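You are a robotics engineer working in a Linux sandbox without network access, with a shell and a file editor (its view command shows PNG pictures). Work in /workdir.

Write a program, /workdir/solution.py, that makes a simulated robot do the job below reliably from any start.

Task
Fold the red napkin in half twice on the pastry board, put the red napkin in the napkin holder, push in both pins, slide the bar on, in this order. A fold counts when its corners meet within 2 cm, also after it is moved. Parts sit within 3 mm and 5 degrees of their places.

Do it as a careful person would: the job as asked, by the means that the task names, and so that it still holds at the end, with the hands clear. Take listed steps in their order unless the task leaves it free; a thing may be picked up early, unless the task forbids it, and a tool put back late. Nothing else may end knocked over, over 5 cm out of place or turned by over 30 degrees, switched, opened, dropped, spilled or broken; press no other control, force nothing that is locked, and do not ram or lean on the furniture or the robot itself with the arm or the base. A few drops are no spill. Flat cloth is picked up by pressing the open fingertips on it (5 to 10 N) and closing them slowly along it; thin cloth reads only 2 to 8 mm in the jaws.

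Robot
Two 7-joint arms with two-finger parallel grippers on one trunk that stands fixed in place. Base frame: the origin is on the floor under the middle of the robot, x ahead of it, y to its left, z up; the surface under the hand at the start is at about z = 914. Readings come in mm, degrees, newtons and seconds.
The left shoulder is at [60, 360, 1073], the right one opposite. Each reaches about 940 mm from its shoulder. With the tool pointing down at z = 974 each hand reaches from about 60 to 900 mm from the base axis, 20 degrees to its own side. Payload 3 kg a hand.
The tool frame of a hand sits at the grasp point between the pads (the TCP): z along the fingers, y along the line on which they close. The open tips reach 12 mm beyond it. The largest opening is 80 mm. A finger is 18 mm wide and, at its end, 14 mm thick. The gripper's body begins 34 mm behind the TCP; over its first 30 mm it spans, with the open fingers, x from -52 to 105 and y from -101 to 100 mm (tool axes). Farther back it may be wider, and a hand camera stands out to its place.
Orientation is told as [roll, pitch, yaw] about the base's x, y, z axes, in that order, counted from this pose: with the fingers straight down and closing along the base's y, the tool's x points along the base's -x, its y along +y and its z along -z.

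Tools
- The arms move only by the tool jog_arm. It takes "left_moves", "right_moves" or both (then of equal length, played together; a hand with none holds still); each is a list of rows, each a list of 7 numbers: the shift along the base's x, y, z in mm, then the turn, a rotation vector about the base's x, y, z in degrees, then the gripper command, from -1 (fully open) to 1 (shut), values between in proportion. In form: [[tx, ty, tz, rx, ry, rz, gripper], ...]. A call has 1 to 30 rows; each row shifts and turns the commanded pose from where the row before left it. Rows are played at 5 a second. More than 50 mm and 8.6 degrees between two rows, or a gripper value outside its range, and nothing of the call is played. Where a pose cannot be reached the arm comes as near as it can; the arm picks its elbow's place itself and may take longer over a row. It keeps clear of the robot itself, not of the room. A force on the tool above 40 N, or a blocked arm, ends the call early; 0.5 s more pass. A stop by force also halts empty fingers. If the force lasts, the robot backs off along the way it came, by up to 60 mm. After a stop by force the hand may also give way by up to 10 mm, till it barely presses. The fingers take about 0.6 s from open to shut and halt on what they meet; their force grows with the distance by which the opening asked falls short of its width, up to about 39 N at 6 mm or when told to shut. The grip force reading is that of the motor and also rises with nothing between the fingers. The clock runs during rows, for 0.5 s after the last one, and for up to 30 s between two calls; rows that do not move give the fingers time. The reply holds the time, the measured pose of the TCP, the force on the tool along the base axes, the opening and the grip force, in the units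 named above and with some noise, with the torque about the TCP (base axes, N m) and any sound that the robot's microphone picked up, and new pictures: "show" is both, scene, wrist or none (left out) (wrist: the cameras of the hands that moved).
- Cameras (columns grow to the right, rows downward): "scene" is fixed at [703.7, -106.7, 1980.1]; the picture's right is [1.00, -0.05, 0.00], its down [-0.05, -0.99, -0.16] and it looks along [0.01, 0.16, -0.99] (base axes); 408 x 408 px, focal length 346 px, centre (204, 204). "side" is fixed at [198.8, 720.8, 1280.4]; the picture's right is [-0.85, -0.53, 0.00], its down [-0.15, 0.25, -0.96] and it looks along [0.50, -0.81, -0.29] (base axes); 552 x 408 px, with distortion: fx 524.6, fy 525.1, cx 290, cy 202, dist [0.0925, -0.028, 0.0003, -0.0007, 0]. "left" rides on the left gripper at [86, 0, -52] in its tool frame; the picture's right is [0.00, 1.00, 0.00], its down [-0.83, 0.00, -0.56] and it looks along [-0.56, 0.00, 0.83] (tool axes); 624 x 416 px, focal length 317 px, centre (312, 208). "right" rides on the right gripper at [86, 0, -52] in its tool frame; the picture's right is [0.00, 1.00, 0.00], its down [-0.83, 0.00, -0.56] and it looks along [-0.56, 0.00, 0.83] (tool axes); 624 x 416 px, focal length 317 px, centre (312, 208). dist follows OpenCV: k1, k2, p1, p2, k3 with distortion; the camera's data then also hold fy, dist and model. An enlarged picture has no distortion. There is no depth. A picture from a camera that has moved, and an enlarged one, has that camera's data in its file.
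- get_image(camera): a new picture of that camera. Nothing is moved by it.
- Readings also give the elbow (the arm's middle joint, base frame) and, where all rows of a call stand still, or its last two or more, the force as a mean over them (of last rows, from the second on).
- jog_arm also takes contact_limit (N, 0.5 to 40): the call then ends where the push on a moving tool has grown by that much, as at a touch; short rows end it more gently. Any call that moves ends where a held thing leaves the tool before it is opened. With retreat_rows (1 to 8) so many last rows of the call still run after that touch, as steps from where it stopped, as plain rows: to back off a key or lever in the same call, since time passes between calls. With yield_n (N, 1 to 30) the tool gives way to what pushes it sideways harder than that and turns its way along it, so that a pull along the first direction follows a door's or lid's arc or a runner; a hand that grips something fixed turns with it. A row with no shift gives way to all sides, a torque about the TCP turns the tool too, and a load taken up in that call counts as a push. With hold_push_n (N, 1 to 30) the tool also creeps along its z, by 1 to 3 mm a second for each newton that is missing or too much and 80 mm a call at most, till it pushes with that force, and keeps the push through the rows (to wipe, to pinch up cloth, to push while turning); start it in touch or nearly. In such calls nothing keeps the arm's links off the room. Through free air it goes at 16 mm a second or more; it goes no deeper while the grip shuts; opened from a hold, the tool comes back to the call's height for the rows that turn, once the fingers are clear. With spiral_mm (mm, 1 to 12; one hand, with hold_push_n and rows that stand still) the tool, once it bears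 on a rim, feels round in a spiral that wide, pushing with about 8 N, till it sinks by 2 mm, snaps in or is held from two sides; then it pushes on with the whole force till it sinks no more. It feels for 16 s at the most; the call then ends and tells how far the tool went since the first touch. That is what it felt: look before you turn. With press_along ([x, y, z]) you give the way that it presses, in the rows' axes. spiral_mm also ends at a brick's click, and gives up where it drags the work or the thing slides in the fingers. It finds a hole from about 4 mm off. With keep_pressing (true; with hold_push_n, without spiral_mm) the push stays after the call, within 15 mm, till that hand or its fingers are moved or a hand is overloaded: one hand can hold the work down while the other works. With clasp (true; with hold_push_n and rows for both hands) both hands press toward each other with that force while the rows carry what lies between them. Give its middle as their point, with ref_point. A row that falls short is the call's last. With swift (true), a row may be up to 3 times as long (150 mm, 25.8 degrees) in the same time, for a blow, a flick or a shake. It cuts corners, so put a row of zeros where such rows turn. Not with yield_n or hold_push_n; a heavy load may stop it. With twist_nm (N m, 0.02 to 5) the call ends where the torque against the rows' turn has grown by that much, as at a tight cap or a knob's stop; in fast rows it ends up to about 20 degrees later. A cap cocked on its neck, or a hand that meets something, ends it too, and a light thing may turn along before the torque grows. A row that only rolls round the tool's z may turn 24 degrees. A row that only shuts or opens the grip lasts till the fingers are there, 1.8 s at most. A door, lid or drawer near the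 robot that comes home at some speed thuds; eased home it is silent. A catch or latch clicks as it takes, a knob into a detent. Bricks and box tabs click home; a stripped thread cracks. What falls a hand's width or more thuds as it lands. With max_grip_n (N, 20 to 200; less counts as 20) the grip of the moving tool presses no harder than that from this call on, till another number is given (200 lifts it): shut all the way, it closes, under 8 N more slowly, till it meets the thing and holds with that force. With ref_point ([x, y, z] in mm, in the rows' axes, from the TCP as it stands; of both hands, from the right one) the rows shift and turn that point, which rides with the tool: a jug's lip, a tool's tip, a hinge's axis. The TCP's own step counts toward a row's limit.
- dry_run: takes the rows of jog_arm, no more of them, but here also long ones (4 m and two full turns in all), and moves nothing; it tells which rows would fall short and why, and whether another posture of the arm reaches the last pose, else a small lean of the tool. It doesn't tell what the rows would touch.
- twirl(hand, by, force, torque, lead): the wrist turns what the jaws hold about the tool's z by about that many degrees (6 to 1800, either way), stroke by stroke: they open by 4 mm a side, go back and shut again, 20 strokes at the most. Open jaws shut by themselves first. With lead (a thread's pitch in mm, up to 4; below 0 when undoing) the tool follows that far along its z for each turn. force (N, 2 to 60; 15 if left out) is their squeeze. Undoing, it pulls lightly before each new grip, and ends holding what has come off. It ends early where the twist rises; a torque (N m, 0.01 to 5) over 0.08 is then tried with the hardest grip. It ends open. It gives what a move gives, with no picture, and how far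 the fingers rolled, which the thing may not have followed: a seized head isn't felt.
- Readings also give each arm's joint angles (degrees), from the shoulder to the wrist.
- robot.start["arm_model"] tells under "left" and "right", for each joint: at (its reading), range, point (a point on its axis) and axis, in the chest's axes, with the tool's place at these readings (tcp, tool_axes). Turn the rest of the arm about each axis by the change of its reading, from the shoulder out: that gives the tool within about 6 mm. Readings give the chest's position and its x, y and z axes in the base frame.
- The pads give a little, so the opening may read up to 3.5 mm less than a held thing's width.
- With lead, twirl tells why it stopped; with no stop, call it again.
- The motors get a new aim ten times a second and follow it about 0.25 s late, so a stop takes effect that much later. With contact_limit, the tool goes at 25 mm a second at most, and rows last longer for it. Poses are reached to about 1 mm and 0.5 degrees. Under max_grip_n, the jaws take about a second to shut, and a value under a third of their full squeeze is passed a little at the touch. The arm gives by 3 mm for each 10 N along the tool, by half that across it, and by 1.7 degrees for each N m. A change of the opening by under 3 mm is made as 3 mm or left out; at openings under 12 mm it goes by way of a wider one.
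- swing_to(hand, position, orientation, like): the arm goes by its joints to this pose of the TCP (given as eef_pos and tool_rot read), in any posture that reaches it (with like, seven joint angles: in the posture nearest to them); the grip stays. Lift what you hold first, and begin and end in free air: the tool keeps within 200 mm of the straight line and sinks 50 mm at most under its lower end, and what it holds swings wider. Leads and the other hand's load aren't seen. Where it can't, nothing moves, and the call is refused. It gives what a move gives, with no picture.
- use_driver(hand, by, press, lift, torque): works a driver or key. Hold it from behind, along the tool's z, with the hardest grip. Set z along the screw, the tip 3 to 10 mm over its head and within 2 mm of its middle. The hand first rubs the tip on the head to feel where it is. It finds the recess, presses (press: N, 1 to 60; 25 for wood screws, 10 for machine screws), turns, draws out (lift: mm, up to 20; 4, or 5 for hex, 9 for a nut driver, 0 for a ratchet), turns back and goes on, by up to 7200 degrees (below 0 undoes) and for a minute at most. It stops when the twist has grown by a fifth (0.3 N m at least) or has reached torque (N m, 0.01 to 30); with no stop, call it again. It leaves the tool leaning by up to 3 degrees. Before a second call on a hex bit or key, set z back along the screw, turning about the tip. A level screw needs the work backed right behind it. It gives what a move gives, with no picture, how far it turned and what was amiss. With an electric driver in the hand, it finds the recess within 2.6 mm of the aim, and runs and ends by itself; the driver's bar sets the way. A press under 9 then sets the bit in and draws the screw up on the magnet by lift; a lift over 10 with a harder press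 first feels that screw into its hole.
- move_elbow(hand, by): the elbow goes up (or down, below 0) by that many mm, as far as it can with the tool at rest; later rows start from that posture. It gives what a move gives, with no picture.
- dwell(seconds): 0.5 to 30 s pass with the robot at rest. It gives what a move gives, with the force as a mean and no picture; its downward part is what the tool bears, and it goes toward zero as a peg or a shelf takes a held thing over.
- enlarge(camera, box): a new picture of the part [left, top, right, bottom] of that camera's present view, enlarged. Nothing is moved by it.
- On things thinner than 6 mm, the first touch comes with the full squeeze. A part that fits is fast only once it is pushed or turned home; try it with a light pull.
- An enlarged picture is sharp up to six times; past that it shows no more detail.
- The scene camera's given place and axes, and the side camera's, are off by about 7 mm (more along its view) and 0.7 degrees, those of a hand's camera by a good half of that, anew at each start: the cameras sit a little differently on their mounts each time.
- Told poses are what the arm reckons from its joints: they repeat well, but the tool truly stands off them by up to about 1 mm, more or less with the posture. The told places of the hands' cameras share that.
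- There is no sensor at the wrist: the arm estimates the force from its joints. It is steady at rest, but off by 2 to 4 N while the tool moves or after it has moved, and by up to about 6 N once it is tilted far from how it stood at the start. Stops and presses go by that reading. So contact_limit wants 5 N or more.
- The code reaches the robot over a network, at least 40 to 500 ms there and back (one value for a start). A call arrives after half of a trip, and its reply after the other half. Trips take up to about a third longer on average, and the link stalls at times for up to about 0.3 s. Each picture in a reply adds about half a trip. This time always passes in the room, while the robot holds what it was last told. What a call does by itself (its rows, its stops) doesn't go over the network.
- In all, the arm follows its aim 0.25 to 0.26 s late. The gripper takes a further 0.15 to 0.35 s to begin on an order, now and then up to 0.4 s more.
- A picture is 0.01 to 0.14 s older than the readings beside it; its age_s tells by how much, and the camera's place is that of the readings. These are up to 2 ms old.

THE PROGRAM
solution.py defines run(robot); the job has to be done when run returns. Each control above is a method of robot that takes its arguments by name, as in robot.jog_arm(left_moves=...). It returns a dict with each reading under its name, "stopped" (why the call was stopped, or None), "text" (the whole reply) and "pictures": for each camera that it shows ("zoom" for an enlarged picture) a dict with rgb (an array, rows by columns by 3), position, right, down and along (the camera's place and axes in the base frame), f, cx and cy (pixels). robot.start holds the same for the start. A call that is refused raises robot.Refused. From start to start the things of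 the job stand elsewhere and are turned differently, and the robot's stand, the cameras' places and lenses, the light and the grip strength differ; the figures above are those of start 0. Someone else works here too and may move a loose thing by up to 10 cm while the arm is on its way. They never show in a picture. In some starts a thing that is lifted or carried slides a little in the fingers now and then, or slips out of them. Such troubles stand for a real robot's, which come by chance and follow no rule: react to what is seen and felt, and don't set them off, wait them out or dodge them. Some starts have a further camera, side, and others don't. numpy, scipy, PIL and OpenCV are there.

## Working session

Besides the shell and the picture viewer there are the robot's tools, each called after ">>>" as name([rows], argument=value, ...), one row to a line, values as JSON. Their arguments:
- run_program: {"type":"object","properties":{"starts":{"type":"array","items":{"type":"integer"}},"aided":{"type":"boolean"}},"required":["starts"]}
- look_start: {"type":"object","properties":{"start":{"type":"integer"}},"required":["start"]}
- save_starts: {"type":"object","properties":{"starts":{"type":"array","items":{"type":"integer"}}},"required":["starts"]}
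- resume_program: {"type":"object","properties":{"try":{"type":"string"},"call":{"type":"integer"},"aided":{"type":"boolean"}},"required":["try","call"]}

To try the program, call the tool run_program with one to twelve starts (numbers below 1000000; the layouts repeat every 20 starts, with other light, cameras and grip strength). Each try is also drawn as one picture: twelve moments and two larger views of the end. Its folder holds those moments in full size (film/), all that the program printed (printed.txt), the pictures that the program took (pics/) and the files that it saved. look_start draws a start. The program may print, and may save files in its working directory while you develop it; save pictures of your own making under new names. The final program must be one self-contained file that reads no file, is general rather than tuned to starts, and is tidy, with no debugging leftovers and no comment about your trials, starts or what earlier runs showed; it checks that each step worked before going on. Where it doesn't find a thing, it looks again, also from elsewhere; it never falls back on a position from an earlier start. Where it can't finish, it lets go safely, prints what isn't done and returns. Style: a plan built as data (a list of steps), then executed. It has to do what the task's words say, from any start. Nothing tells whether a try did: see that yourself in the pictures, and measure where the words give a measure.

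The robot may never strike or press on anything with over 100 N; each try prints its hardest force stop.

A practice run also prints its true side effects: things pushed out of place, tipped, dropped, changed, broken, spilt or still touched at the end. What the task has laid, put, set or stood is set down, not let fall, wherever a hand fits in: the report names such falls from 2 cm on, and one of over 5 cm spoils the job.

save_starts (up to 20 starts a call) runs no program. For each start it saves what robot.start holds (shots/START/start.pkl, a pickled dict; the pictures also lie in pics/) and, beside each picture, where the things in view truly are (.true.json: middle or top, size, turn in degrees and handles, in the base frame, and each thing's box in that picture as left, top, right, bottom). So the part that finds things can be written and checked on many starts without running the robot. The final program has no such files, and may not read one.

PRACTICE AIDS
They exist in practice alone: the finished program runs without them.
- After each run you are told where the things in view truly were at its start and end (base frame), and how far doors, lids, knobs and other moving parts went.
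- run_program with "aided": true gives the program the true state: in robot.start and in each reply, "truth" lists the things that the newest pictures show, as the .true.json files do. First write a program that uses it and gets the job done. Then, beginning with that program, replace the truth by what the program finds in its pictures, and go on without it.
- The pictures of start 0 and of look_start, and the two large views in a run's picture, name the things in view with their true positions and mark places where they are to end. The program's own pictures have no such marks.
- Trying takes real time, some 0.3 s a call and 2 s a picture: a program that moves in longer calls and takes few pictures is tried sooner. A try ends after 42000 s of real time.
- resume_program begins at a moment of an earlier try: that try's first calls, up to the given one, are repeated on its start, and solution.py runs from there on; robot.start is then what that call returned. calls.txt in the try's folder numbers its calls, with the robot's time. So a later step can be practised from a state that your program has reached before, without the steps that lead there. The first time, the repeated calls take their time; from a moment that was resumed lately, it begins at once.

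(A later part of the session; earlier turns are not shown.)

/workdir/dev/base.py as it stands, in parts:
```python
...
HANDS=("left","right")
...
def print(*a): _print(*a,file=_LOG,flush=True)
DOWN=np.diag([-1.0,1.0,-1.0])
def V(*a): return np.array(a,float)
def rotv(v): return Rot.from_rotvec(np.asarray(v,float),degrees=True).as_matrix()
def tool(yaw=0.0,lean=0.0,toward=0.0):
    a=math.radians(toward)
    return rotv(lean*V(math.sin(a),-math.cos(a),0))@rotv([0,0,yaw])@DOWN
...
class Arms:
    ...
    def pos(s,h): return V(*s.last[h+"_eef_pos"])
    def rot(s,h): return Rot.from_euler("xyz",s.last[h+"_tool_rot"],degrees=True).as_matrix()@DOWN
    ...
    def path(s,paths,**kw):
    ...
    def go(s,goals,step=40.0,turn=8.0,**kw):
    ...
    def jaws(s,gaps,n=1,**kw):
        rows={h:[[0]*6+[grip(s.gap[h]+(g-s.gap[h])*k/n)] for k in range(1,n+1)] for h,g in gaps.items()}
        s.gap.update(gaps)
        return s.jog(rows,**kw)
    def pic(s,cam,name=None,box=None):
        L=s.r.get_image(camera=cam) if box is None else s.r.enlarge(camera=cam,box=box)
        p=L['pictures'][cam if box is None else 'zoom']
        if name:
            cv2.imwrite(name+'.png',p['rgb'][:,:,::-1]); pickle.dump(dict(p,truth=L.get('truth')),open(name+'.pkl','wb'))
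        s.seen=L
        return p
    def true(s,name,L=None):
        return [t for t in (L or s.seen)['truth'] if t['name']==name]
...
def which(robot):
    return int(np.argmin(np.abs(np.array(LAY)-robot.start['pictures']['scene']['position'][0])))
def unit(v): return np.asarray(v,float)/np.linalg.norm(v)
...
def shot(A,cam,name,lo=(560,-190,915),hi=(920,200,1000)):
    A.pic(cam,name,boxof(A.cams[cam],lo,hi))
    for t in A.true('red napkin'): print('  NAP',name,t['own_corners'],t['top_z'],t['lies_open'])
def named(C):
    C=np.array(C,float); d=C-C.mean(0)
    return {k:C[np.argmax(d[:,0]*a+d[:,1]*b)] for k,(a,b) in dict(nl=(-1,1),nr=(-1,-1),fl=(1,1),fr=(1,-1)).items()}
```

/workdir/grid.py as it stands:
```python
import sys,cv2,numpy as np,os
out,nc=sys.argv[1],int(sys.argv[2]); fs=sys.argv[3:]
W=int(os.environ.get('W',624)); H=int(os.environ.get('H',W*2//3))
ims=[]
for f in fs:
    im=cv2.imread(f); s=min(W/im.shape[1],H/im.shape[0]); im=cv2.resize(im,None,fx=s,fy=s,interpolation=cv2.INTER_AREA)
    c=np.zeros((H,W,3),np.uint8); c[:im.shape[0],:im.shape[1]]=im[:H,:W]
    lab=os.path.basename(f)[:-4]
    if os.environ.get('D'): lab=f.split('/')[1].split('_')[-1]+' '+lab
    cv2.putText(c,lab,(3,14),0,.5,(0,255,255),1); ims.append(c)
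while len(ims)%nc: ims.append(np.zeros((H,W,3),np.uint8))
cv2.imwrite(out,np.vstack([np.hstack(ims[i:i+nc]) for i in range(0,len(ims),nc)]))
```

```bash
cd /workdir; for d in runs/005_*; do head -1 $d/log.txt; grep RES $d/log.txt; sed -n 4,7p $d/log.txt | cut -c1-200; done;  F=""; for s in 3 9 17 4; do for n in p1 p2 p3 p4 p5 p6; do F="$F runs/005_start$s/${n}_right.png"; done; done; D=1 W=330 python3 grid.py v/g.png 6 $F
```

```text
start 17 1798707673.9966745
RES steps 7 (45, 44, 10, 10, 0) T=8.8 [(1.5, 38.8, [0, 1, -13], [-1, 3, 0]), (2.1, 4.1, [-1, 0, -13], [0, 6, 0])]
RES steps 7 (45, 44, 10, 10, 2) T=8.2 [(1.8, 39.0, [-3, -2, -11], [-15, 10, -1]), (2.2, 5.5, [-4, 5, -9], [-11, 11, 0])]
RES steps 7 (0, 50, 9, 31, 0) T=14.5 [(1.4, 38.5, [-28, 12, -15], [-13, -1, 10]), (0.0, 30.7, [-28, -15, -30], [-13, 5, 0])]
RES steps 7 (-90, 50, 31, 9, 0) T=14.1 [(2.0, 38.9, [-4, 9, -28], [5, 11, -15]), (2.1, 39.6, [-11, -3, -21], [1, -2, 0])]
RES steps 7 (-90, 44, 12, 9, 0) T=8.8 [(2.2, 7.5, [0, 6, -13], [-11, -1, -6]), (2.2, 7.2, [-1, 0, -6], [-2, -2, 0])]
RES steps 7 (0, 44, 9, 12, 0) T=4.4 [(0.0, 29.7, [-45, 0, -42], [-25, -12, 0]), (1.7, 39.3, [-38, -10, 9], [-31, -14, 5])]
t=5.7 real=15.1 n=4 | l [616.5, 172.2, 939.4] [-0.5, -0.1, 45.1] F[-0.5, 0.6, 8.5] gap 43.8 0.0 | r [622.1, -89.5, 939.6] [0.0, 0.0, -44.9] F[-1.4, 0.3, 6.2] gap 43.8 0.1 
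TQ [[-0.16, 0.01, 0.08], [-0.04, -0.06, 0.02]]
t=14.5 real=106.0 n=10 | l [616.8, 171.1, 939.6] [-0.2, -0.1, 44.9] F[1.3, -2.2, 5.7] gap 1.5 38.3 | r [622.3, -88.3, 939.6] [0.1, 0.1, -45.0] F[-0.6, 1.3, 6.6] gap 2.1 4.2 
t=15.6 real=13.9 n=2 | l [625.9, 172.2, 958.2] [0.0, -0.1, 45.0] F[0.8, 1.2, -0.2] gap 1.5 38.8 | r [632.0, -89.2, 958.9] [-0.1, 0.1, -45.1] F[0.1, -0.3, 0.1] gap 2.1 4.1 
start 3 1798707671.461414
RES one 7 (45, 44, 10, 10, 0) T=2.0 [(1.8, 33.3, [-1, 0, -12], [-7, 1, 0]), (1.8, 33.6, [2, -2, -10], [2, -1, 0])]
RES one 7 (45, 44, 10, 10, 2) T=1.8 [(1.8, 34.0, [1, 0, -12], [-4, 1, 0]), (1.8, 34.1, [-3, 3, -11], [-6, 2, 0])]
RES one 7 (0, 50, 9, 31, 0) T=5.9 [(2.1, 8.0, [-10, 1, -25], [2, 2, 0]), (0.0, 27.0, [-34, -13, -30], [-22, 27, 0])]
RES one 7 (-90, 50, 31, 9, 0) T=5.8 [(2.6, 6.0, [-14, 8, -24], [22, 8, 0]), (2.3, 8.2, [-2, -6, -26], [24, 0, 0])]
RES one 7 (-90, 44, 12, 9, 0) T=5.9 [(2.1, 34.1, [0, 10, -13], [9, -6, 0]), (2.3, 34.1, [7, -10, -25], [13, -4, 0])]
RES one 7 (0, 44, 9, 12, 0) T=2.6 [(2.1, 33.8, [-31, 9, -31], [-16, -3, 0]), (1.8, 33.5, [-15, -17, -16], [-7, 0, 0])]
t=4.7 real=15.4 n=4 | l [619.0, 161.5, 939.2] [-0.5, 0.2, 44.8] F[-1.8, 2.9, 7.6] gap 43.7 0.0 | r [617.8, -100.4, 939.3] [0.4, -0.1, -45.0] F[0.1, -1.8, 6.7] gap 43.7 0.1 
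TQ [[-0.27, -0.05, 0.05], [0.2, 0.06, -0.05]]
t=6.7 real=28.5 n=2 | l [619.1, 160.3, 939.5] [-0.3, 0.1, 44.8] F[0.7, 0.4, 8.1] gap 1.8 33.4 | r [618.1, -98.9, 939.6] [0.2, -0.1, -44.9] F[0.2, 1.7, 6.9] gap 1.8 34.2 
t=7.8 real=13.8 n=2 | l [628.3, 160.4, 957.3] [-0.1, 0.3, 44.7] F[0.4, -2.3, -1.6] gap 1.8 33.3 | r [626.1, -98.8, 956.9] [0.0, 0.1, -44.7] F[0.1, 2.2, 0.3] gap 1.8 33.6 
start 4 1798707674.6942277
RES half 7 (45, 44, 10, 10, 0) T=7.5 [(2.0, 6.1, [0, 1, -13], [-8, 3, 0]), (0.0, 30.8, [-25, -6, -33], [-5, 3, 0])]
RES half 7 (45, 44, 10, 10, 2) T=4.0 [(1.7, 38.6, [3, 2, -13], [-7, 3, -3]), (1.7, 38.9, [1, -1, -2], [-5, 2, 9])]
RES half 7 (0, 50, 9, 31, 0) T=7.9 [(0.0, 29.3, [-29, 20, -39], [-8, -8, -7]), (2.0, 39.4, [-8, -14, -16], [-7, 3, -8])]
RES half 7 (-90, 50, 31, 9, 0) T=4.9 [(2.0, 39.0, [-21, 8, -30], [-22, -5, -3]), (2.0, 39.1, [-6, -18, -25], [22, -9, -1])]
RES half 7 (-90, 44, 12, 9, 0) T=3.3 [(0.0, 30.2, [-39, 0, -52], [-11, -1, -16]), (2.0, 38.8, [0, -11, -13], [-5, -3, 0])]
RES half 7 (0, 44, 9, 12, 0) T=3.5 [(0.0, 30.2, [-23, -6, -64], [2, -16, -15]), (2.0, 38.8, [3, -1, -13], [9, 1, 0])]
t=6.5 real=14.3 n=4 | l [572.6, 137.3, 938.8] [-0.8, -0.3, 44.9] F[0.0, 2.4, 10.4] gap 43.9 0.0 | r [578.0, -122.9, 939.7] [-0.1, -0.1, -44.9] F[-0.8, -2.2, 3.6] gap 43.9 0.1 
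TQ [[-0.19, 0.04, 0.08], [0.21, -0.15, -0.08]]
t=7.9 real=18.9 n=1 | l [572.9, 136.9, 939.1] [-0.5, -0.3, 44.9] F[1.8, 0.1, 7.7] gap 13.9 0.1 | r [577.9, -123.0, 939.6] [0.2, 0.2, -44.9] F[1.3, -1.3, 4.9] gap 12.2 0.9 
t=14.0 real=77.3 n=2 | l [572.9, 137.0, 939.1] [-0.5, -0.4, 44.9] F[0.9, 1.0, 6.3] gap 2.0 7.4 | r [577.8, -122.7, 939.6] [0.4, 0.1, -44.9] F[1.2, -0.5, 5.5] gap 1.7 1.0 
start 9 1798707671.463018
RES max 7 (45, 44, 10, 10, 0) T=6.7 [(0.0, 6.2, [-21, 12, -35], [-2, 1, 0]), (1.9, 29.4, [-2, 2, -9], [-2, 1, 0])]
RES max 7 (45, 44, 10, 10, 2) T=2.0 [(0.0, 22.5, [-27, 5, -35], [-7, -6, 0]), (1.9, 29.7, [-1, 1, -9], [-1, -4, 0])]
RES max 7 (0, 50, 9, 31, 0) T=6.0 [(2.0, 29.2, [-10, 6, -26], [4, 7, 0]), (0.0, 23.0, [-20, 2, -31], [-3, 35, 0])]
RES max 7 (-90, 50, 31, 9, 0) T=5.9 [(2.7, 8.8, [-11, 14, -23], [-3, 0, 3]), (2.7, 3.8, [-9, 2, -26], [-2, -2, 0])]
RES max 7 (-90, 44, 12, 9, 0) T=5.9 [(2.5, 28.8, [0, 7, 0], [-5, -1, 12]), (2.1, 28.8, [6, -8, -23], [21, -1, 0])]
RES max 7 (0, 44, 9, 12, 0) T=6.0 [(2.1, 3.3, [-7, 1, 10], [-9, 0, -6]), (1.8, 28.5, [-10, -2, -25], [8, 9, 6])]
t=7.2 real=12.2 n=4 | l [613.0, 149.5, 940.5] [0.0, 0.0, 44.7] F[-2.7, -0.9, 3.0] gap 44.0 0.0 | r [601.5, -112.3, 939.4] [-0.1, -0.1, -45.3] F[-0.5, 1.7, 3.6] gap 44.0 0.0 
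TQ [[0.13, -0.19, 0.0], [-0.19, -0.08, -0.03]]
t=13.9 real=76.5 n=2 | l [612.7, 147.9, 940.2] [0.0, 0.0, 44.8] F[-2.5, -0.3, 4.8] gap 0.0 6.1 | r [601.2, -112.6, 939.6] [0.0, -0.1, -45.3] F[-0.1, 1.5, 2.0] gap 1.9 29.3 
t=15.1 real=17.0 n=2 | l [622.2, 148.2, 961.9] [0.0, 0.0, 44.8] F[-1.7, -0.1, 0.1] gap 0.0 6.2 | r [611.5, -112.4, 960.8] [0.0, -0.1, -45.3] F[-0.5, -0.3, 1.7] gap 1.9 29.4 
```

View /workdir/v/g.png

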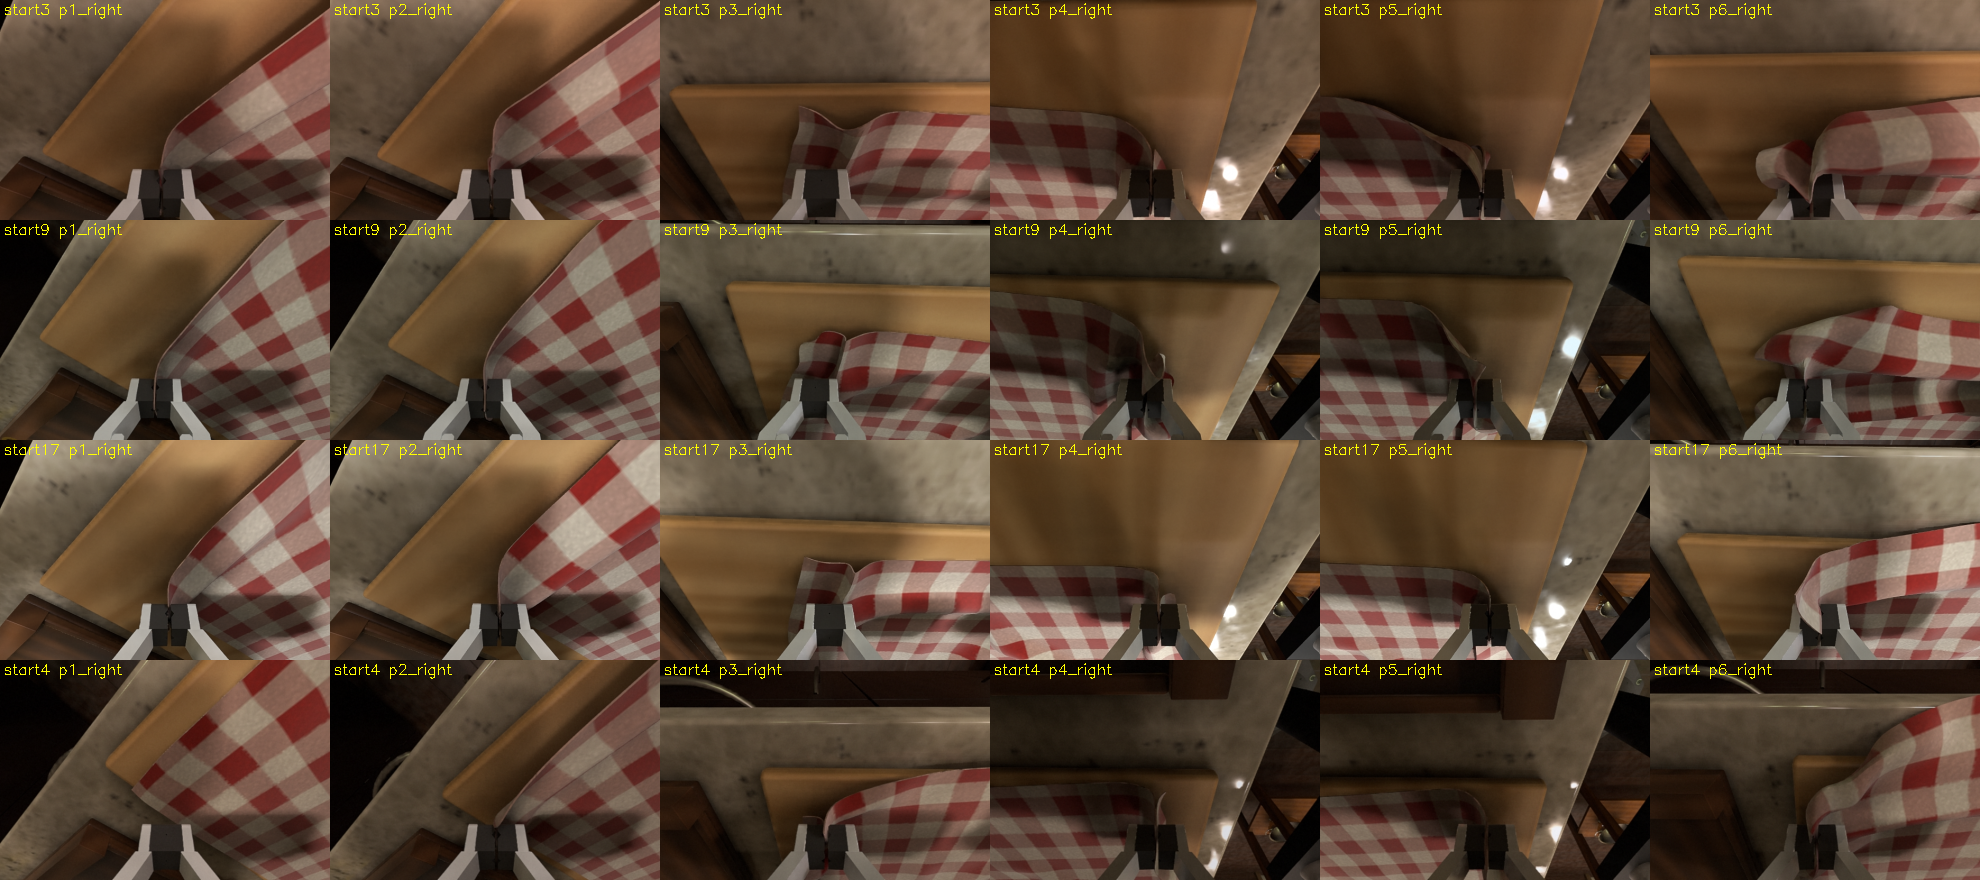

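```bash
cd /workdir; cat >> dev/base.py <<'E'
Z=V(0,0,1)
SH={'left':V(60,360,1073),'right':V(60,-360,1073)}
SG={'left':1,'right':-1}
def stretch(h,p,R):
    z=R[:,2]; d=p-207*z-SH[h]; a=d@z
    return math.hypot(a,np.linalg.norm(d-a*z)-88)
def reachable(h,p,yaw,toward=None,least=0,limit=700):
    if toward is None: d=p-SH[h]; toward=math.degrees(math.atan2(d[1],d[0]))
    for lean in range(least,50):
        R=tool(yaw,lean,toward)
        if stretch(h,p,R)<limit: break
    return R
def slerp(R0,R1,s): return rotv(s*Rot.from_matrix(R1@R0.T).as_rotvec(degrees=True))@R0
def ang(v): return math.degrees(math.atan2(v[1],v[0]))
def dirv(a): return V(math.cos(math.radians(a)),math.sin(math.radians(a)),0)
def at(p,z): return V(p[0],p[1],z)
def tilt(R,lean,toward): return tool(0,lean,toward)@DOWN@R
def nap(A,cam='scene',name=None):
    if cam in('scene','side') and name: shot(A,cam,name,hi=(960,200,960))
    else: A.pic(cam,name)
    return np.array(A.true('red napkin')[0]['own_corners'])
E
cat > dev/e5.py <<'E'
PRESS=dict(hold_push_n=7,press_along=[0,0,-1])
def centre(A,robot):
    C=named(A.true('red napkin',robot.start)[0]['own_corners'])
    B=A.true('pastry board',robot.start)[0]; bc=V(*B['top']); bx=dirv(B['yaw']+90); by=dirv(B['yaw']+180)
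    mid=(C['nl']+C['nr'])/2; u=unit(at(C['fl']+C['fr']-2*mid,0)); w=np.cross(Z,u)
    goal=bc+bx*max((mid-bc)@bx,-153)
    P={h:at(mid+u*190+w*SG[h]*118,927) for h in HANDS}; Q={h:at(goal+bx*190+by*SG[h]*118,927) for h in HANDS}
    R={h:reachable(h,Q[h]+13*Z,0,0) for h in HANDS}
    for h in HANDS: A.gap[h]=14
    A.go({h:(P[h]+Z*70,R[h]) for h in HANDS})
    A.go({h:(P[h]+Z*17,R[h]) for h in HANDS},step=25)
    kw=dict(hold_push_n=4,press_along=[0,0,-1])
    A.jaws({h:14 for h in HANDS},n=5,**kw)
    A.go({h:(A.pos(h)+Q[h]-P[h],None) for h in HANDS},step=8,**kw)
    A.go({h:(A.pos(h)+Z*60,None) for h in HANDS},step=30)
    print('goal',goal); nap(A,'side','a_side'); print(A.true('pastry board'))
    return bc,bx,by
def fold1(A,bc,bx,by):
    C=named(A.true('red napkin')[0]['own_corners'])
    P={};R0={}; a0=ang(bx)
    for h in HANDS:
        sg=SG[h]; P[h]=at(C['n'+h[0]]+bx*10-by*sg*10,927); R0[h]=tool(a0-135*sg,1.2,-45*sg); A.gap[h]=44
    A.go({h:(P[h]+Z*80+bx*60,tool(-70*SG[h])) for h in HANDS})
    A.go({h:(P[h]+Z*50,R0[h]) for h in HANDS})
    A.pic('left','b_left')
    A.go({h:(P[h]+Z*16,R0[h]) for h in HANDS},step=25)
    A.jaws({h:44 for h in HANDS},n=5,**PRESS)
    A.go({h:(A.pos(h)-by*SG[h]*7,None) for h in HANDS},step=3,**PRESS)
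    for h in HANDS: A.gap[h]=0
    A.jaws({h:0 for h in HANDS},n=2)
    A.go({h:(A.pos(h)+Z*15,None) for h in HANDS},step=10)
    A.jaws({h:0 for h in HANDS},n=1,max_grip_n=200)
    half=np.linalg.norm(A.pos('left')-A.pos('right'))/2
    far=bc+bx*(-175+170)
    if far[0]<750: far=far+bx*(750-far[0])
    A.go({h:(at(far-bx*262+by*SG[h]*half,995),None) for h in HANDS},step=15)
    print('far goal',far,half)
    C=named(nap(A,'side','c_side'))
    N=22; paths={}
    fm=(C['fl']+C['fr'])/2; w=unit(C['fl']-C['fr']); u=np.cross(w,Z)
    for h in HANDS:
        p=A.pos(h); q=at(fm-u*14+w*SG[h]*half,950); R1=reachable(h,q,ang(u)-45*SG[h])
        paths[h]=[(p+(q-p)*k/N+Z*90*math.sin(math.pi*k/N),slerp(A.rot(h),R1,k/N)) for k in range(1,N+1)]
    A.path({h:paths[h][:18] for h in HANDS})
    A.pic('left','d_left'); nap(A,'side','d_side')
    A.path({h:paths[h][18:] for h in HANDS})
    A.pic('left','e_left'); nap(A,'side','e_side')
    A.jaws({h:40 for h in HANDS})
    A.go({h:(A.pos(h)+Z*60+u*8+w*SG[h]*8,None) for h in HANDS},step=20)
    A.pic('left','f_left')
    O=nap(A,'side','f_side')
    print('RES1',O[0]-O[3],O[1]-O[2])
    return O
def fold2(A,O):
    fl=(O[0]+O[3])/2; fr=(O[1]+O[2])/2; w=unit(at(fl-fr,0)); u=np.cross(w,Z); a0=ang(u)
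    nl=fl-u*146; nr=fr-u*146
    P={'left':at(fl-u*12-w*12,928),'right':at(nl+u*10-w*10,928)}
    R0={'left':tilt(tool(a0-45,20,a0-45),1.2,a0-135),'right':tilt(tool(a0+45,22,a0+45),1.2,a0-45)}
    for h in HANDS: A.gap[h]=46
    A.go({h:(P[h]+Z*60,R0[h]) for h in HANDS})
    print(A.last['text'])
    A.pic('side','g_side')
    A.go({h:(P[h]+Z*18,R0[h]) for h in HANDS},step=25)
    A.jaws({h:46 for h in HANDS},n=6,**PRESS)
    for h in HANDS: A.gap[h]=0
    A.jaws({h:0 for h in HANDS},n=2)
    A.go({h:(A.pos(h)+Z*40-w*15,None) for h in HANDS},step=10)
    A.pic('left','h_left');A.pic('right','h_right'); nap(A,'side','h_side')
def run(robot):
    A=Arms(robot); A.cams=robot.start['pictures']; s=which(robot); print('start',s,time.time())
    fr=centre(A,robot)
    O=fold1(A,*fr)
    fold2(A,O)
    print(time.time())
E
cat dev/base.py dev/e5.py > solution.py
```

```text
(no output)
```

>>> run_program(starts=[1,0,17,4], aided=true)

```text
start 1: the program ran to its end; ended at 50 s after 36 calls; force stops 2, the hardest at 55 N; side effects: none; picture: runs/006_start1/film.png
truly, at the start (base frame, mm): red napkin middle [717.0, -49.0, 925.0], its own corners [[574.0, 99.0, 915.0], [568.0, -184.0, 915.0], [860.0, -200.0, 927.0], [869.0, 93.0, 927.0]], 97% lying open; pastry board top [807.0, -32.0, 926.0], turned -87.0 degrees; napkin holder top [690.0, -350.0, 922.0], turned 0.0 degrees; weight bar middle [697.0, 271.0, 923.0], turned 7.0 degrees; brass pin middle [674.0, 372.0, 946.0], turned -110.0 degrees; brass pin middle [721.0, 354.0, 946.0], turned -110.0 degrees; bottle stopper middle [661.0, 204.0, 924.0], turned -174.0 degrees; pin block middle [697.0, 363.0, 924.0], turned -20.0 degrees; napkin holder middle [690.0, -350.0, 927.0],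 turned 0.0 degrees; pastry board middle [807.0, -32.0, 920.0], turned -87.0 degrees; cutlery drawer middle [736.0, -305.0, 786.0], slid to 0.0 (shut 0.0, open 380.0)
truly, at the end (base frame, mm): red napkin middle [741.0, -44.0, 927.0], its own corners [[800.0, 108.0, 932.0], [812.0, -158.0, 939.0], [820.0, -183.0, 927.0], [780.0, 111.0, 927.0]], 53% lying open; pastry board top [807.0, -32.0, 926.0], turned -87.0 degrees; napkin holder top [690.0, -350.0, 922.0], turned 0.0 degrees; weight bar middle [697.0, 271.0, 923.0], turned 7.0 degrees; brass pin middle [674.0, 372.0, 946.0], turned -110.0 degrees; brass pin middle [721.0, 354.0, 946.0], turned -110.0 degrees; pastry board middle [807.0, -32.0, 920.0], turned -87.0 degrees; bottle stopper middle [661.0, 204.0, 924.0], turned -174.0 degrees; towel drawer middle [737.0, 122.0, 787.0], slid to 0.0 (shut 0.0, open 380.0); pin block middle [697.0, 363.0, 924.0], turned -20.0 degrees; napkin holder middle [690.0, -350.0, 927.0], turned 0.0 degrees; cutlery drawer middle [736.0, -305.0, 786.0], slid to 0.0 (shut 0.0, open 380.0); tea towel middle [960.0, 452.0, 917.0], its own corners [[793.0, 566.0, 915.0], [795.0, 561.0, 917.0], [802.0, 562.0, 918.0], [806.0, 562.0, 920.0]], 27% lying open; wrap drawer middle [740.0, 477.0, 789.0], slid to 0.0 (shut 0.0, open 380.0)
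truly, parts that move: cutlery drawer slides from 0 (shut) to 380 (open) mm: 0 at the start, 0 to 0 on the way, 0 at the end; towel drawer slides from 0 (shut) to 380 (open) mm: 0 at the start, 0 to 0 on the way, 0 at the end; wrap drawer slides from 0 (shut) to 380 (open) mm: 0 at the start, 0 to 0 on the way, 0 at the end

start 0: the program ran to its end; ended at 49 s after 36 calls; force stops 2, the hardest at 58 N; side effects: none; picture: runs/006_start0/film.png
truly, at the start (base frame, mm): red napkin middle [755.0, 17.0, 927.0], its own corners [[606.0, 157.0, 915.0], [612.0, -124.0, 915.0], [905.0, -128.0, 927.0], [900.0, 166.0, 927.0]], 97% lying open; pastry board top [809.0, 14.0, 926.0], turned -89.0 degrees; napkin holder top [690.0, -300.0, 922.0], turned 0.0 degrees; weight bar middle [666.0, 314.0, 923.0], turned -3.0 degrees; brass pin middle [647.0, 370.0, 946.0], turned -92.0 degrees; brass pin middle [697.0, 368.0, 946.0], turned -92.0 degrees; bottle stopper middle [661.0, 253.0, 924.0], turned -174.0 degrees; pin block middle [672.0, 369.0, 924.0], turned -2.0 degrees; napkin holder middle [690.0, -300.0, 927.0], turned 0.0 degrees
truly, at the end (base frame, mm): red napkin middle [743.0, 7.0, 928.0], its own corners [[806.0, 160.0, 927.0], [810.0, -105.0, 940.0], [817.0, -134.0, 927.0], [787.0, 161.0, 927.0]], 53% lying open; pastry board top [811.0, 9.0, 926.0], turned -90.0 degrees; napkin holder top [690.0, -300.0, 922.0], turned 0.0 degrees; weight bar middle [666.0, 314.0, 923.0], turned -3.0 degrees; brass pin middle [647.0, 370.0, 946.0], turned -92.0 degrees; brass pin middle [697.0, 368.0, 946.0], turned -92.0 degrees; pastry board middle [811.0, 9.0, 920.0], turned -90.0 degrees; bottle stopper middle [661.0, 253.0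, 924.0], turned -174.0 degrees; towel drawer middle [737.0, 172.0, 787.0], slid to 0.0 (shut 0.0, open 380.0); pin block middle [672.0, 369.0, 924.0], turned -2.0 degrees; napkin holder middle [690.0, -300.0, 927.0], turned 0.0 degrees; cutlery drawer middle [736.0, -255.0, 786.0], slid to 0.0 (shut 0.0, open 380.0); tea towel middle [960.0, 501.0, 917.0], its own corners [[793.0, 615.0, 915.0], [795.0, 611.0, 917.0], [802.0, 612.0, 918.0], [807.0, 612.0, 920.0]], 27% lying open
truly, parts that move: towel drawer slides from 0 (shut) to 380 (open) mm: 0 at the start, 0 to 0 on the way, 0 at the end; cutlery drawer slides from 0 (shut) to 380 (open) mm: 0 at the start, 0 to 0 on the way, 0 at the end; wrap drawer slides from 0 (shut) to 380 (open) mm: 0 at the start, 0 to 0 on the way, 0 at the end

start 17: the program ran to its end; ended at 45 s after 36 calls; force stops 2, the hardest at 55 N; side effects: none; picture: runs/006_start17/film.png
truly, at the start (base frame, mm): red napkin middle [758.0, 42.0, 927.0], its own corners [[606.0, 182.0, 927.0], [612.0, -99.0, 927.0], [908.0, -103.0, 927.0], [904.0, 191.0, 927.0]], 98% lying open; pastry board top [742.0, 14.0, 926.0], turned -91.0 degrees; napkin holder top [690.0, -300.0, 922.0], turned 0.0 degrees; weight bar middle [728.0, 302.0, 923.0], turned 1.0 degrees; brass pin middle [608.0, 382.0, 946.0], turned -66.0 degrees; brass pin middle [654.0, 402.0, 946.0], turned -66.0 degrees; bottle stopper middle [661.0, 253.0, 924.0], turned -174.0 degrees; pin block middle [631.0, 392.0, 924.0], turned 24.0 degrees; napkin holder middle [690.0, -300.0, 927.0], turned 0.0 degrees; pastry board middle [742.0, 14.0, 920.0], turned -91.0 degrees
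truly, at the end (base frame, mm): red napkin middle [689.0, 16.0, 928.0], its own corners [[765.0, 147.0, 936.0], [739.0, -119.0, 941.0], [742.0, -134.0, 927.0], [754.0, 161.0, 927.0]], 53% lying open; pastry board top [742.0, 14.0, 926.0], turned -91.0 degrees; napkin holder top [690.0, -300.0, 922.0], turned 0.0 degrees; weight bar middle [728.0, 302.0, 923.0], turned 1.0 degrees; brass pin middle [608.0, 382.0, 946.0], turned -66.0 degrees; brass pin middle [654.0, 402.0, 946.0], turned -66.0 degrees; pastry board middle [742.0, 14.0, 920.0], turned -91.0 degrees; bottle stopper middle [661.0, 253.0, 924.0], turned -174.0 degrees; towel drawer middle [737.0, 172.0, 787.0], slid to 0.0 (shut 0.0, open 380.0); pin block middle [631.0, 392.0, 924.0], turned 24.0 degrees; napkin holder middle [690.0, -300.0, 927.0], turned 0.0 degrees; cutlery drawer middle [736.0, -255.0, 786.0], slid to 0.0 (shut 0.0, open 380.0); tea towel middle [960.0, 501.0, 917.0], its own corners [[793.0, 615.0, 915.0], [795.0, 611.0, 917.0], [802.0, 612.0, 918.0], [807.0, 612.0, 920.0]], 27% lying open; wrap drawer middle [740.0, 527.0, 789.0], slid to 0.0 (shut 0.0, open 380.0)
truly, parts that move: towel drawer slides from 0 (shut) to 380 (open) mm: 0 at the start, 0 to 0 on the way, 0 at the end; cutlery drawer slides from 0 (shut) to 380 (open) mm: 0 at the start, 0 to 0 on the way, 0 at the end; wrap drawer slides from 0 (shut) to 380 (open) mm: 0 at the start, 0 to 0 on the way, 0 at the end

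start 4: the program ran to its end; ended at 54 s after 36 calls; force stops 2, the hardest at 56 N; side effects: none; picture: runs/006_start4/film.png
truly, at the start (base frame, mm): red napkin middle [714.0, 8.0, 928.0], its own corners [[561.0, 148.0, 927.0], [568.0, -133.0, 927.0], [864.0, -136.0, 926.0], [859.0, 158.0, 927.0]], 98% lying open; pastry board top [716.0, 43.0, 926.0], turned -91.0 degrees; napkin holder top [690.0, -300.0, 922.0], turned 0.0 degrees; weight bar middle [689.0, 304.0, 923.0], turned 2.0 degrees; brass pin middle [613.0, 409.0, 946.0], turned -127.0 degrees; brass pin middle [654.0, 379.0, 946.0], turned -127.0 degrees; bottle stopper middle [661.0, 253.0, 924.0], turned -174.0 degrees; pin block middle [634.0, 394.0, 924.0], turned -37.0 degrees; napkin holder middle [690.0, -300.0, 927.0], turned 0.0 degrees; pastry board middle [716.0, 43.0, 920.0], turned -91.0 degrees
truly, at the end (base frame, mm): red napkin middle [691.0, 31.0, 927.0], its own corners [[761.0, 177.0, 935.0], [753.0, -85.0, 940.0], [762.0, -110.0, 927.0], [738.0, 183.0, 927.0]], 53% lying open; pastry board top [718.0, 41.0, 926.0], turned -91.0 degrees; napkin holder top [690.0, -300.0, 922.0], turned 0.0 degrees; weight bar middle [689.0, 304.0, 923.0], turned 2.0 degrees; brass pin middle [613.0, 409.0, 946.0], turned -127.0 degrees; brass pin middle [654.0, 379.0, 946.0], turned -127.0 degrees; pastry board middle [718.0, 41.0, 920.0], turned -91.0 degrees; bottle stopper middle [661.0, 253.0, 924.0], turned -174.0 degrees; towel drawer middle [737.0, 172.0, 787.0], slid to 0.0 (shut 0.0, open 380.0); pin block middle [634.0, 394.0, 924.0], turned -37.0 degrees; napkin holder middle [690.0, -300.0, 927.0], turned 0.0 degrees; tea towel middle [960.0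, 501.0, 917.0], its own corners [[793.0, 615.0, 915.0], [795.0, 611.0, 917.0], [802.0, 612.0, 918.0], [807.0, 612.0, 920.0]], 27% lying open; wrap drawer middle [740.0, 527.0, 789.0], slid to 0.0 (shut 0.0, open 380.0); cutlery drawer middle [736.0, -255.0, 786.0], slid to 0.0 (shut 0.0, open 380.0)
truly, parts that move: towel drawer slides from 0 (shut) to 380 (open) mm: 0 at the start, 0 to 0 on the way, 0 at the end; cutlery drawer slides from 0 (shut) to 380 (open) mm: 0 at the start, 0 to 0 on the way, 0 at the end; wrap drawer slides from 0 (shut) to 380 (open) mm: 0 at the start, 0 to 0 on the way, 0 at the end
```

```bash
cd /workdir; for d in runs/006_*; do head -1 $d/log.txt; grep "RES\|NAP\|goal" $d/log.txt; grep "^t=" $d/log.txt | tail -5 | cut -c1-330; done;  F=""; for s in 1 0 17 4; do for n in a_side d_side d_left e_left f_side; do F="$F runs/006_start$s/${n}.png"; done; done; D=1 W=400 python3 grid.py v/g.png 5 $F
```

```text
start 0 1798709172.056951
goal [656.02330264  11.32978182 926.        ]
  NAP a_side [[649.0, 159.0, 927.0], [658.0, -138.0, 927.0], [952.0, -127.0, 927.0], [945.0, 163.0, 927.0]] 936.0 0.98
far goal [804.00076152  13.91273797 926.        ] 129.5932868631705
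  NAP c_side [[542.0, 141.0, 997.0], [542.0, -119.0, 982.0], [804.0, -132.0, 927.0], [795.0, 163.0, 927.0]] 997.0 0.92
  NAP d_side [[736.0, 148.0, 1008.0], [747.0, -112.0, 995.0], [815.0, -134.0, 927.0], [787.0, 160.0, 927.0]] 1008.0 0.46
  NAP e_side [[779.0, 148.0, 953.0], [791.0, -112.0, 936.0], [818.0, -135.0, 927.0], [788.0, 161.0, 927.0]] 953.0 0.49
  NAP f_side [[806.0, 160.0, 927.0], [810.0, -105.0, 940.0], [817.0, -134.0, 927.0], [787.0, 161.0, 927.0]] 941.0 0.53
RES1 [19. -1.  0.] [-7. 29. 13.]
  NAP h_side [[806.0, 160.0, 927.0], [810.0, -105.0, 940.0], [817.0, -134.0, 927.0], [787.0, 161.0, 927.0]] 941.0 0.53
t=41.0 real=12.8 n=8 | l [784.3, 163.0, 993.4] [-0.5, -17.9, -45.9] F[-0.3, 3.6, 0.6] gap 45.7 0.1 | r [705.8, 64.5, 991.1] [1.3, -17.3, 44.2] F[0.3, -0.3, -0.8] gap 45.8 0.1 stopped in row 8 (right hand): the force on the tool passed its limit at 58 N (the readings are from after the stop) (hand on the other arm); the commanded
t=42.9 real=5.1 n=5 | l [783.7, 166.2, 972.5] [-0.9, -21.0, -48.4] F[-2.4, 2.5, 1.1] gap 45.7 0.1 | r [701.4, 74.9, 968.2] [2.5, -19.8, 42.4] F[1.4, -1.2, 0.3] gap 45.8 0.0 stopped in row 4 (right hand): the force on the tool passed its limit at 55 N (the readings are from after the stop) (hand on the other arm); the commanded p
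t=44.7 real=5.4 n=6 | l [784.5, 169.1, 963.4] [-0.6, -20.3, -47.2] F[-2.3, 3.8, 1.3] gap 45.7 0.0 | r [702.3, 74.4, 957.8] [1.7, -19.8, 42.9] F[0.1, -0.7, 1.6] gap 45.8 0.1 
t=46.5 real=3.9 n=2 | l [784.2, 169.0, 963.7] [-0.5, -20.4, -47.4] F[-2.4, 2.7, 1.9] gap 0.0 26.5 | r [702.0, 74.9, 957.8] [1.8, -19.8, 42.8] F[-0.1, -0.6, 0.5] gap 0.0 30.4 
t=48.1 real=4.1 n=5 | l [785.1, 153.6, 1003.7] [-0.6, -20.4, -47.4] F[-2.4, 3.9, 1.3] gap 0.0 26.7 | r [702.7, 59.5, 997.9] [1.9, -19.8, 42.8] F[-1.2, 0.1, -0.5] gap 0.0 30.8 
start 1 1798709171.7821665
goal [654.20968118 -40.00740131 926.        ]
  NAP a_side [[642.0, 105.0, 927.0], [664.0, -192.0, 927.0], [955.0, -172.0, 927.0], [937.0, 121.0, 927.0]] 936.0 0.99
far goal [802.00685233 -32.26167978 926.        ] 129.85939511641044
  NAP c_side [[534.0, 84.0, 981.0], [547.0, -175.0, 982.0], [806.0, -180.0, 927.0], [789.0, 115.0, 927.0]] 994.0 0.93
  NAP d_side [[732.0, 96.0, 996.0], [747.0, -165.0, 994.0], [817.0, -182.0, 927.0], [780.0, 111.0, 927.0]] 1009.0 0.47
  NAP e_side [[776.0, 96.0, 938.0], [791.0, -162.0, 937.0], [820.0, -183.0, 927.0], [781.0, 111.0, 927.0]] 949.0 0.49
  NAP f_side [[800.0, 108.0, 932.0], [812.0, -158.0, 939.0], [820.0, -183.0, 927.0], [780.0, 111.0, 927.0]] 939.0 0.53
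RES1 [20. -3.  5.] [-8. 25. 12.]
  NAP h_side [[800.0, 108.0, 932.0], [812.0, -158.0, 939.0], [820.0, -183.0, 927.0], [780.0, 111.0, 927.0]] 939.0 0.53
t=43.0 real=8.6 n=8 | l [777.9, 111.0, 991.9] [-0.7, -18.2, -44.6] F[0.9, 2.4, -1.0] gap 46.2 0.1 | r [702.1, 7.1, 990.8] [1.3, -17.1, 45.6] F[-1.2, 0.7, -0.5] gap 45.9 0.1 stopped in row 8 (left hand): the force on the tool passed its limit at 49 N (the readings are from after the stop) (hand on the other arm); the commanded po
t=44.8 real=3.7 n=5 | l [777.2, 113.5, 972.4] [-0.9, -20.9, -47.5] F[0.9, -1.1, -2.2] gap 46.2 0.0 | r [696.7, 21.3, 969.8] [3.0, -19.6, 44.0] F[-0.4, -0.5, 0.7] gap 45.9 0.1 stopped in row 4 (left hand): the force on the tool passed its limit at 55 N (the readings are from after the stop) (hand on the other arm); the commanded 
t=46.6 real=6.9 n=6 | l [778.7, 117.9, 951.9] [-0.6, -19.9, -45.7] F[0.8, 0.0, -0.9] gap 46.2 0.2 | r [696.9, 21.4, 961.0] [1.9, -19.4, 44.8] F[-0.3, -0.1, 1.7] gap 45.9 0.0 
t=48.3 real=6.5 n=2 | l [778.5, 117.8, 951.6] [-0.6, -19.9, -45.7] F[0.3, -0.2, -0.9] gap 0.0 29.3 | r [696.9, 21.3, 961.0] [1.9, -19.4, 44.8] F[-0.2, -0.1, 1.7] gap 0.0 30.9 
t=49.9 real=6.7 n=5 | l [779.0, 102.5, 991.4] [-0.6, -19.9, -45.7] F[1.8, 2.1, -3.0] gap 0.0 29.6 | r [698.1, 6.3, 1001.2] [1.9, -19.4, 44.8] F[-0.2, 0.5, -0.3] gap 0.0 31.0 
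start 17 1798709171.949279
goal [608.56064192  16.32919266 926.        ]
  NAP a_side [[616.0, 175.0, 927.0], [608.0, -121.0, 927.0], [904.0, -131.0, 927.0], [910.0, 165.0, 927.0]] 931.0 1.0
far goal [749.99802015  13.86039404 926.        ] 129.4557936131095
  NAP c_side [[490.0, 148.0, 982.0], [488.0, -116.0, 982.0], [743.0, -134.0, 927.0], [745.0, 162.0, 927.0]] 994.0 0.92
  NAP d_side [[687.0, 144.0, 994.0], [682.0, -117.0, 994.0], [745.0, -134.0, 927.0], [746.0, 162.0, 927.0]] 1007.0 0.47
  NAP e_side [[732.0, 143.0, 937.0], [725.0, -117.0, 938.0], [742.0, -134.0, 927.0], [753.0, 162.0, 927.0]] 951.0 0.49
  NAP f_side [[765.0, 147.0, 936.0], [739.0, -119.0, 941.0], [742.0, -134.0, 927.0], [754.0, 161.0, 927.0]] 941.0 0.53
RES1 [ 11. -14.   9.] [-3. 15. 14.]
  NAP h_side [[765.0, 147.0, 936.0], [739.0, -119.0, 941.0], [742.0, -134.0, 927.0], [754.0, 161.0, 927.0]] 941.0 0.53
t=37.9 real=8.0 n=8 | l [744.0, 158.8, 991.3] [-1.0, -18.4, -53.2] F[0.8, -0.2, -0.8] gap 45.6 0.0 | r [660.9, 75.6, 990.2] [1.9, -17.7, 37.5] F[-1.3, -0.4, -1.6] gap 45.9 0.0 stopped in row 8 (right hand): the force on the tool passed its limit at 54 N (the readings are from after the stop) (hand on the other arm); the commande
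t=39.5 real=3.5 n=4 | l [744.6, 167.7, 969.5] [-0.7, -20.7, -55.0] F[0.6, 0.2, -1.3] gap 45.6 0.0 | r [658.6, 89.5, 968.2] [2.4, -19.9, 35.9] F[-0.4, -2.2, 0.0] gap 45.9 0.0 stopped in row 4 (right hand): the force on the tool passed its limit at 55 N (the readings are from after the stop) (hand on the other arm); the commanded 
t=41.3 real=5.0 n=6 | l [744.8, 169.9, 951.5] [-0.6, -19.8, -53.5] F[-0.5, 0.7, 0.0] gap 45.6 0.0 | r [659.8, 88.9, 959.0] [1.3, -19.8, 36.4] F[-0.7, -0.8, 0.9] gap 45.9 0.1 
t=42.8 real=5.7 n=2 | l [744.9, 169.8, 952.0] [-0.6, -19.8, -53.5] F[-0.3, -0.1, 0.5] gap 0.0 30.4 | r [659.8, 88.9, 959.2] [1.3, -19.8, 36.4] F[-0.7, -0.8, 0.8] gap 0.0 28.7 
t=44.4 real=4.8 n=5 | l [744.3, 154.9, 991.7] [-0.6, -19.8, -53.4] F[1.2, -0.8, 0.4] gap 0.0 30.3 | r [658.3, 73.5, 999.4] [1.4, -19.8, 36.4] F[-0.4, -2.7, 0.7] gap 0.0 28.4 
start 4 1798709171.7540941
goal [565.16561092  45.63282405 926.        ]
  NAP a_side [[566.0, 176.0, 927.0], [577.0, -120.0, 927.0], [872.0, -112.0, 927.0], [864.0, 186.0, 927.0]] 929.0 1.0
far goal [749.99406023  42.40663147 926.        ] 129.57419689120206
  NAP c_side [[493.0, 178.0, 982.0], [486.0, -82.0, 981.0], [747.0, -106.0, 927.0], [747.0, 190.0, 927.0]] 993.0 0.91
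  NAP d_side [[687.0, 177.0, 994.0], [689.0, -86.0, 994.0], [760.0, -108.0, 927.0], [736.0, 187.0, 927.0]] 1007.0 0.46
  NAP e_side [[730.0, 174.0, 936.0], [734.0, -86.0, 937.0], [761.0, -108.0, 927.0], [739.0, 183.0, 927.0]] 948.0 0.48
  NAP f_side [[761.0, 177.0, 935.0], [753.0, -85.0, 940.0], [762.0, -110.0, 927.0], [738.0, 183.0, 927.0]] 942.0 0.53
RES1 [23. -6.  8.] [-9. 25. 13.]
  NAP h_side [[761.0, 177.0, 935.0], [753.0, -85.0, 940.0], [762.0, -110.0, 927.0], [738.0, 183.0, 927.0]] 942.0 0.53
t=44.3 real=12.2 n=8 | l [739.4, 186.1, 991.3] [-0.6, -18.0, -47.8] F[2.3, 5.6, -0.9] gap 45.6 0.1 | r [656.0, 89.9, 991.0] [1.4, -17.4, 42.7] F[1.3, -0.3, 4.8] gap 45.9 0.1 stopped in row 8 (right hand): the force on the tool passed its limit at 56 N (the readings are from after the stop) (hand on the other arm); the commanded 
t=46.2 real=4.2 n=4 | l [735.4, 188.8, 971.1] [-0.9, -21.0, -49.5] F[1.0, 0.3, -0.7] gap 45.6 0.2 | r [652.8, 100.4, 968.2] [2.0, -19.7, 41.4] F[1.6, -3.3, 1.4] gap 45.9 0.0 stopped in row 4 (right hand): the force on the tool passed its limit at 48 N (the readings are from after the stop) (hand on the other arm); the commanded 
t=48.3 real=6.2 n=6 | l [736.1, 191.2, 950.9] [-0.7, -20.3, -48.3] F[1.2, 1.5, 0.2] gap 45.6 0.0 | r [653.3, 100.9, 963.2] [1.3, -19.6, 41.9] F[-0.4, -1.0, 2.3] gap 45.9 0.0 
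t=50.0 real=4.0 n=2 | l [736.1, 191.3, 951.0] [-0.7, -20.3, -48.3] F[1.3, 1.7, 0.0] gap 0.0 30.6 | r [653.3, 100.9, 963.3] [1.3, -19.6, 41.9] F[-0.3, -1.0, 2.2] gap 0.0 29.0 
t=51.9 real=5.0 n=5 | l [736.1, 176.8, 991.1] [-0.7, -20.2, -48.3] F[2.3, 2.3, -1.4] gap 0.0 30.3 | r [653.9, 86.0, 1003.9] [1.3, -19.6, 41.9] F[1.3, -2.1, 2.9] gap 0.0 29.2 
```

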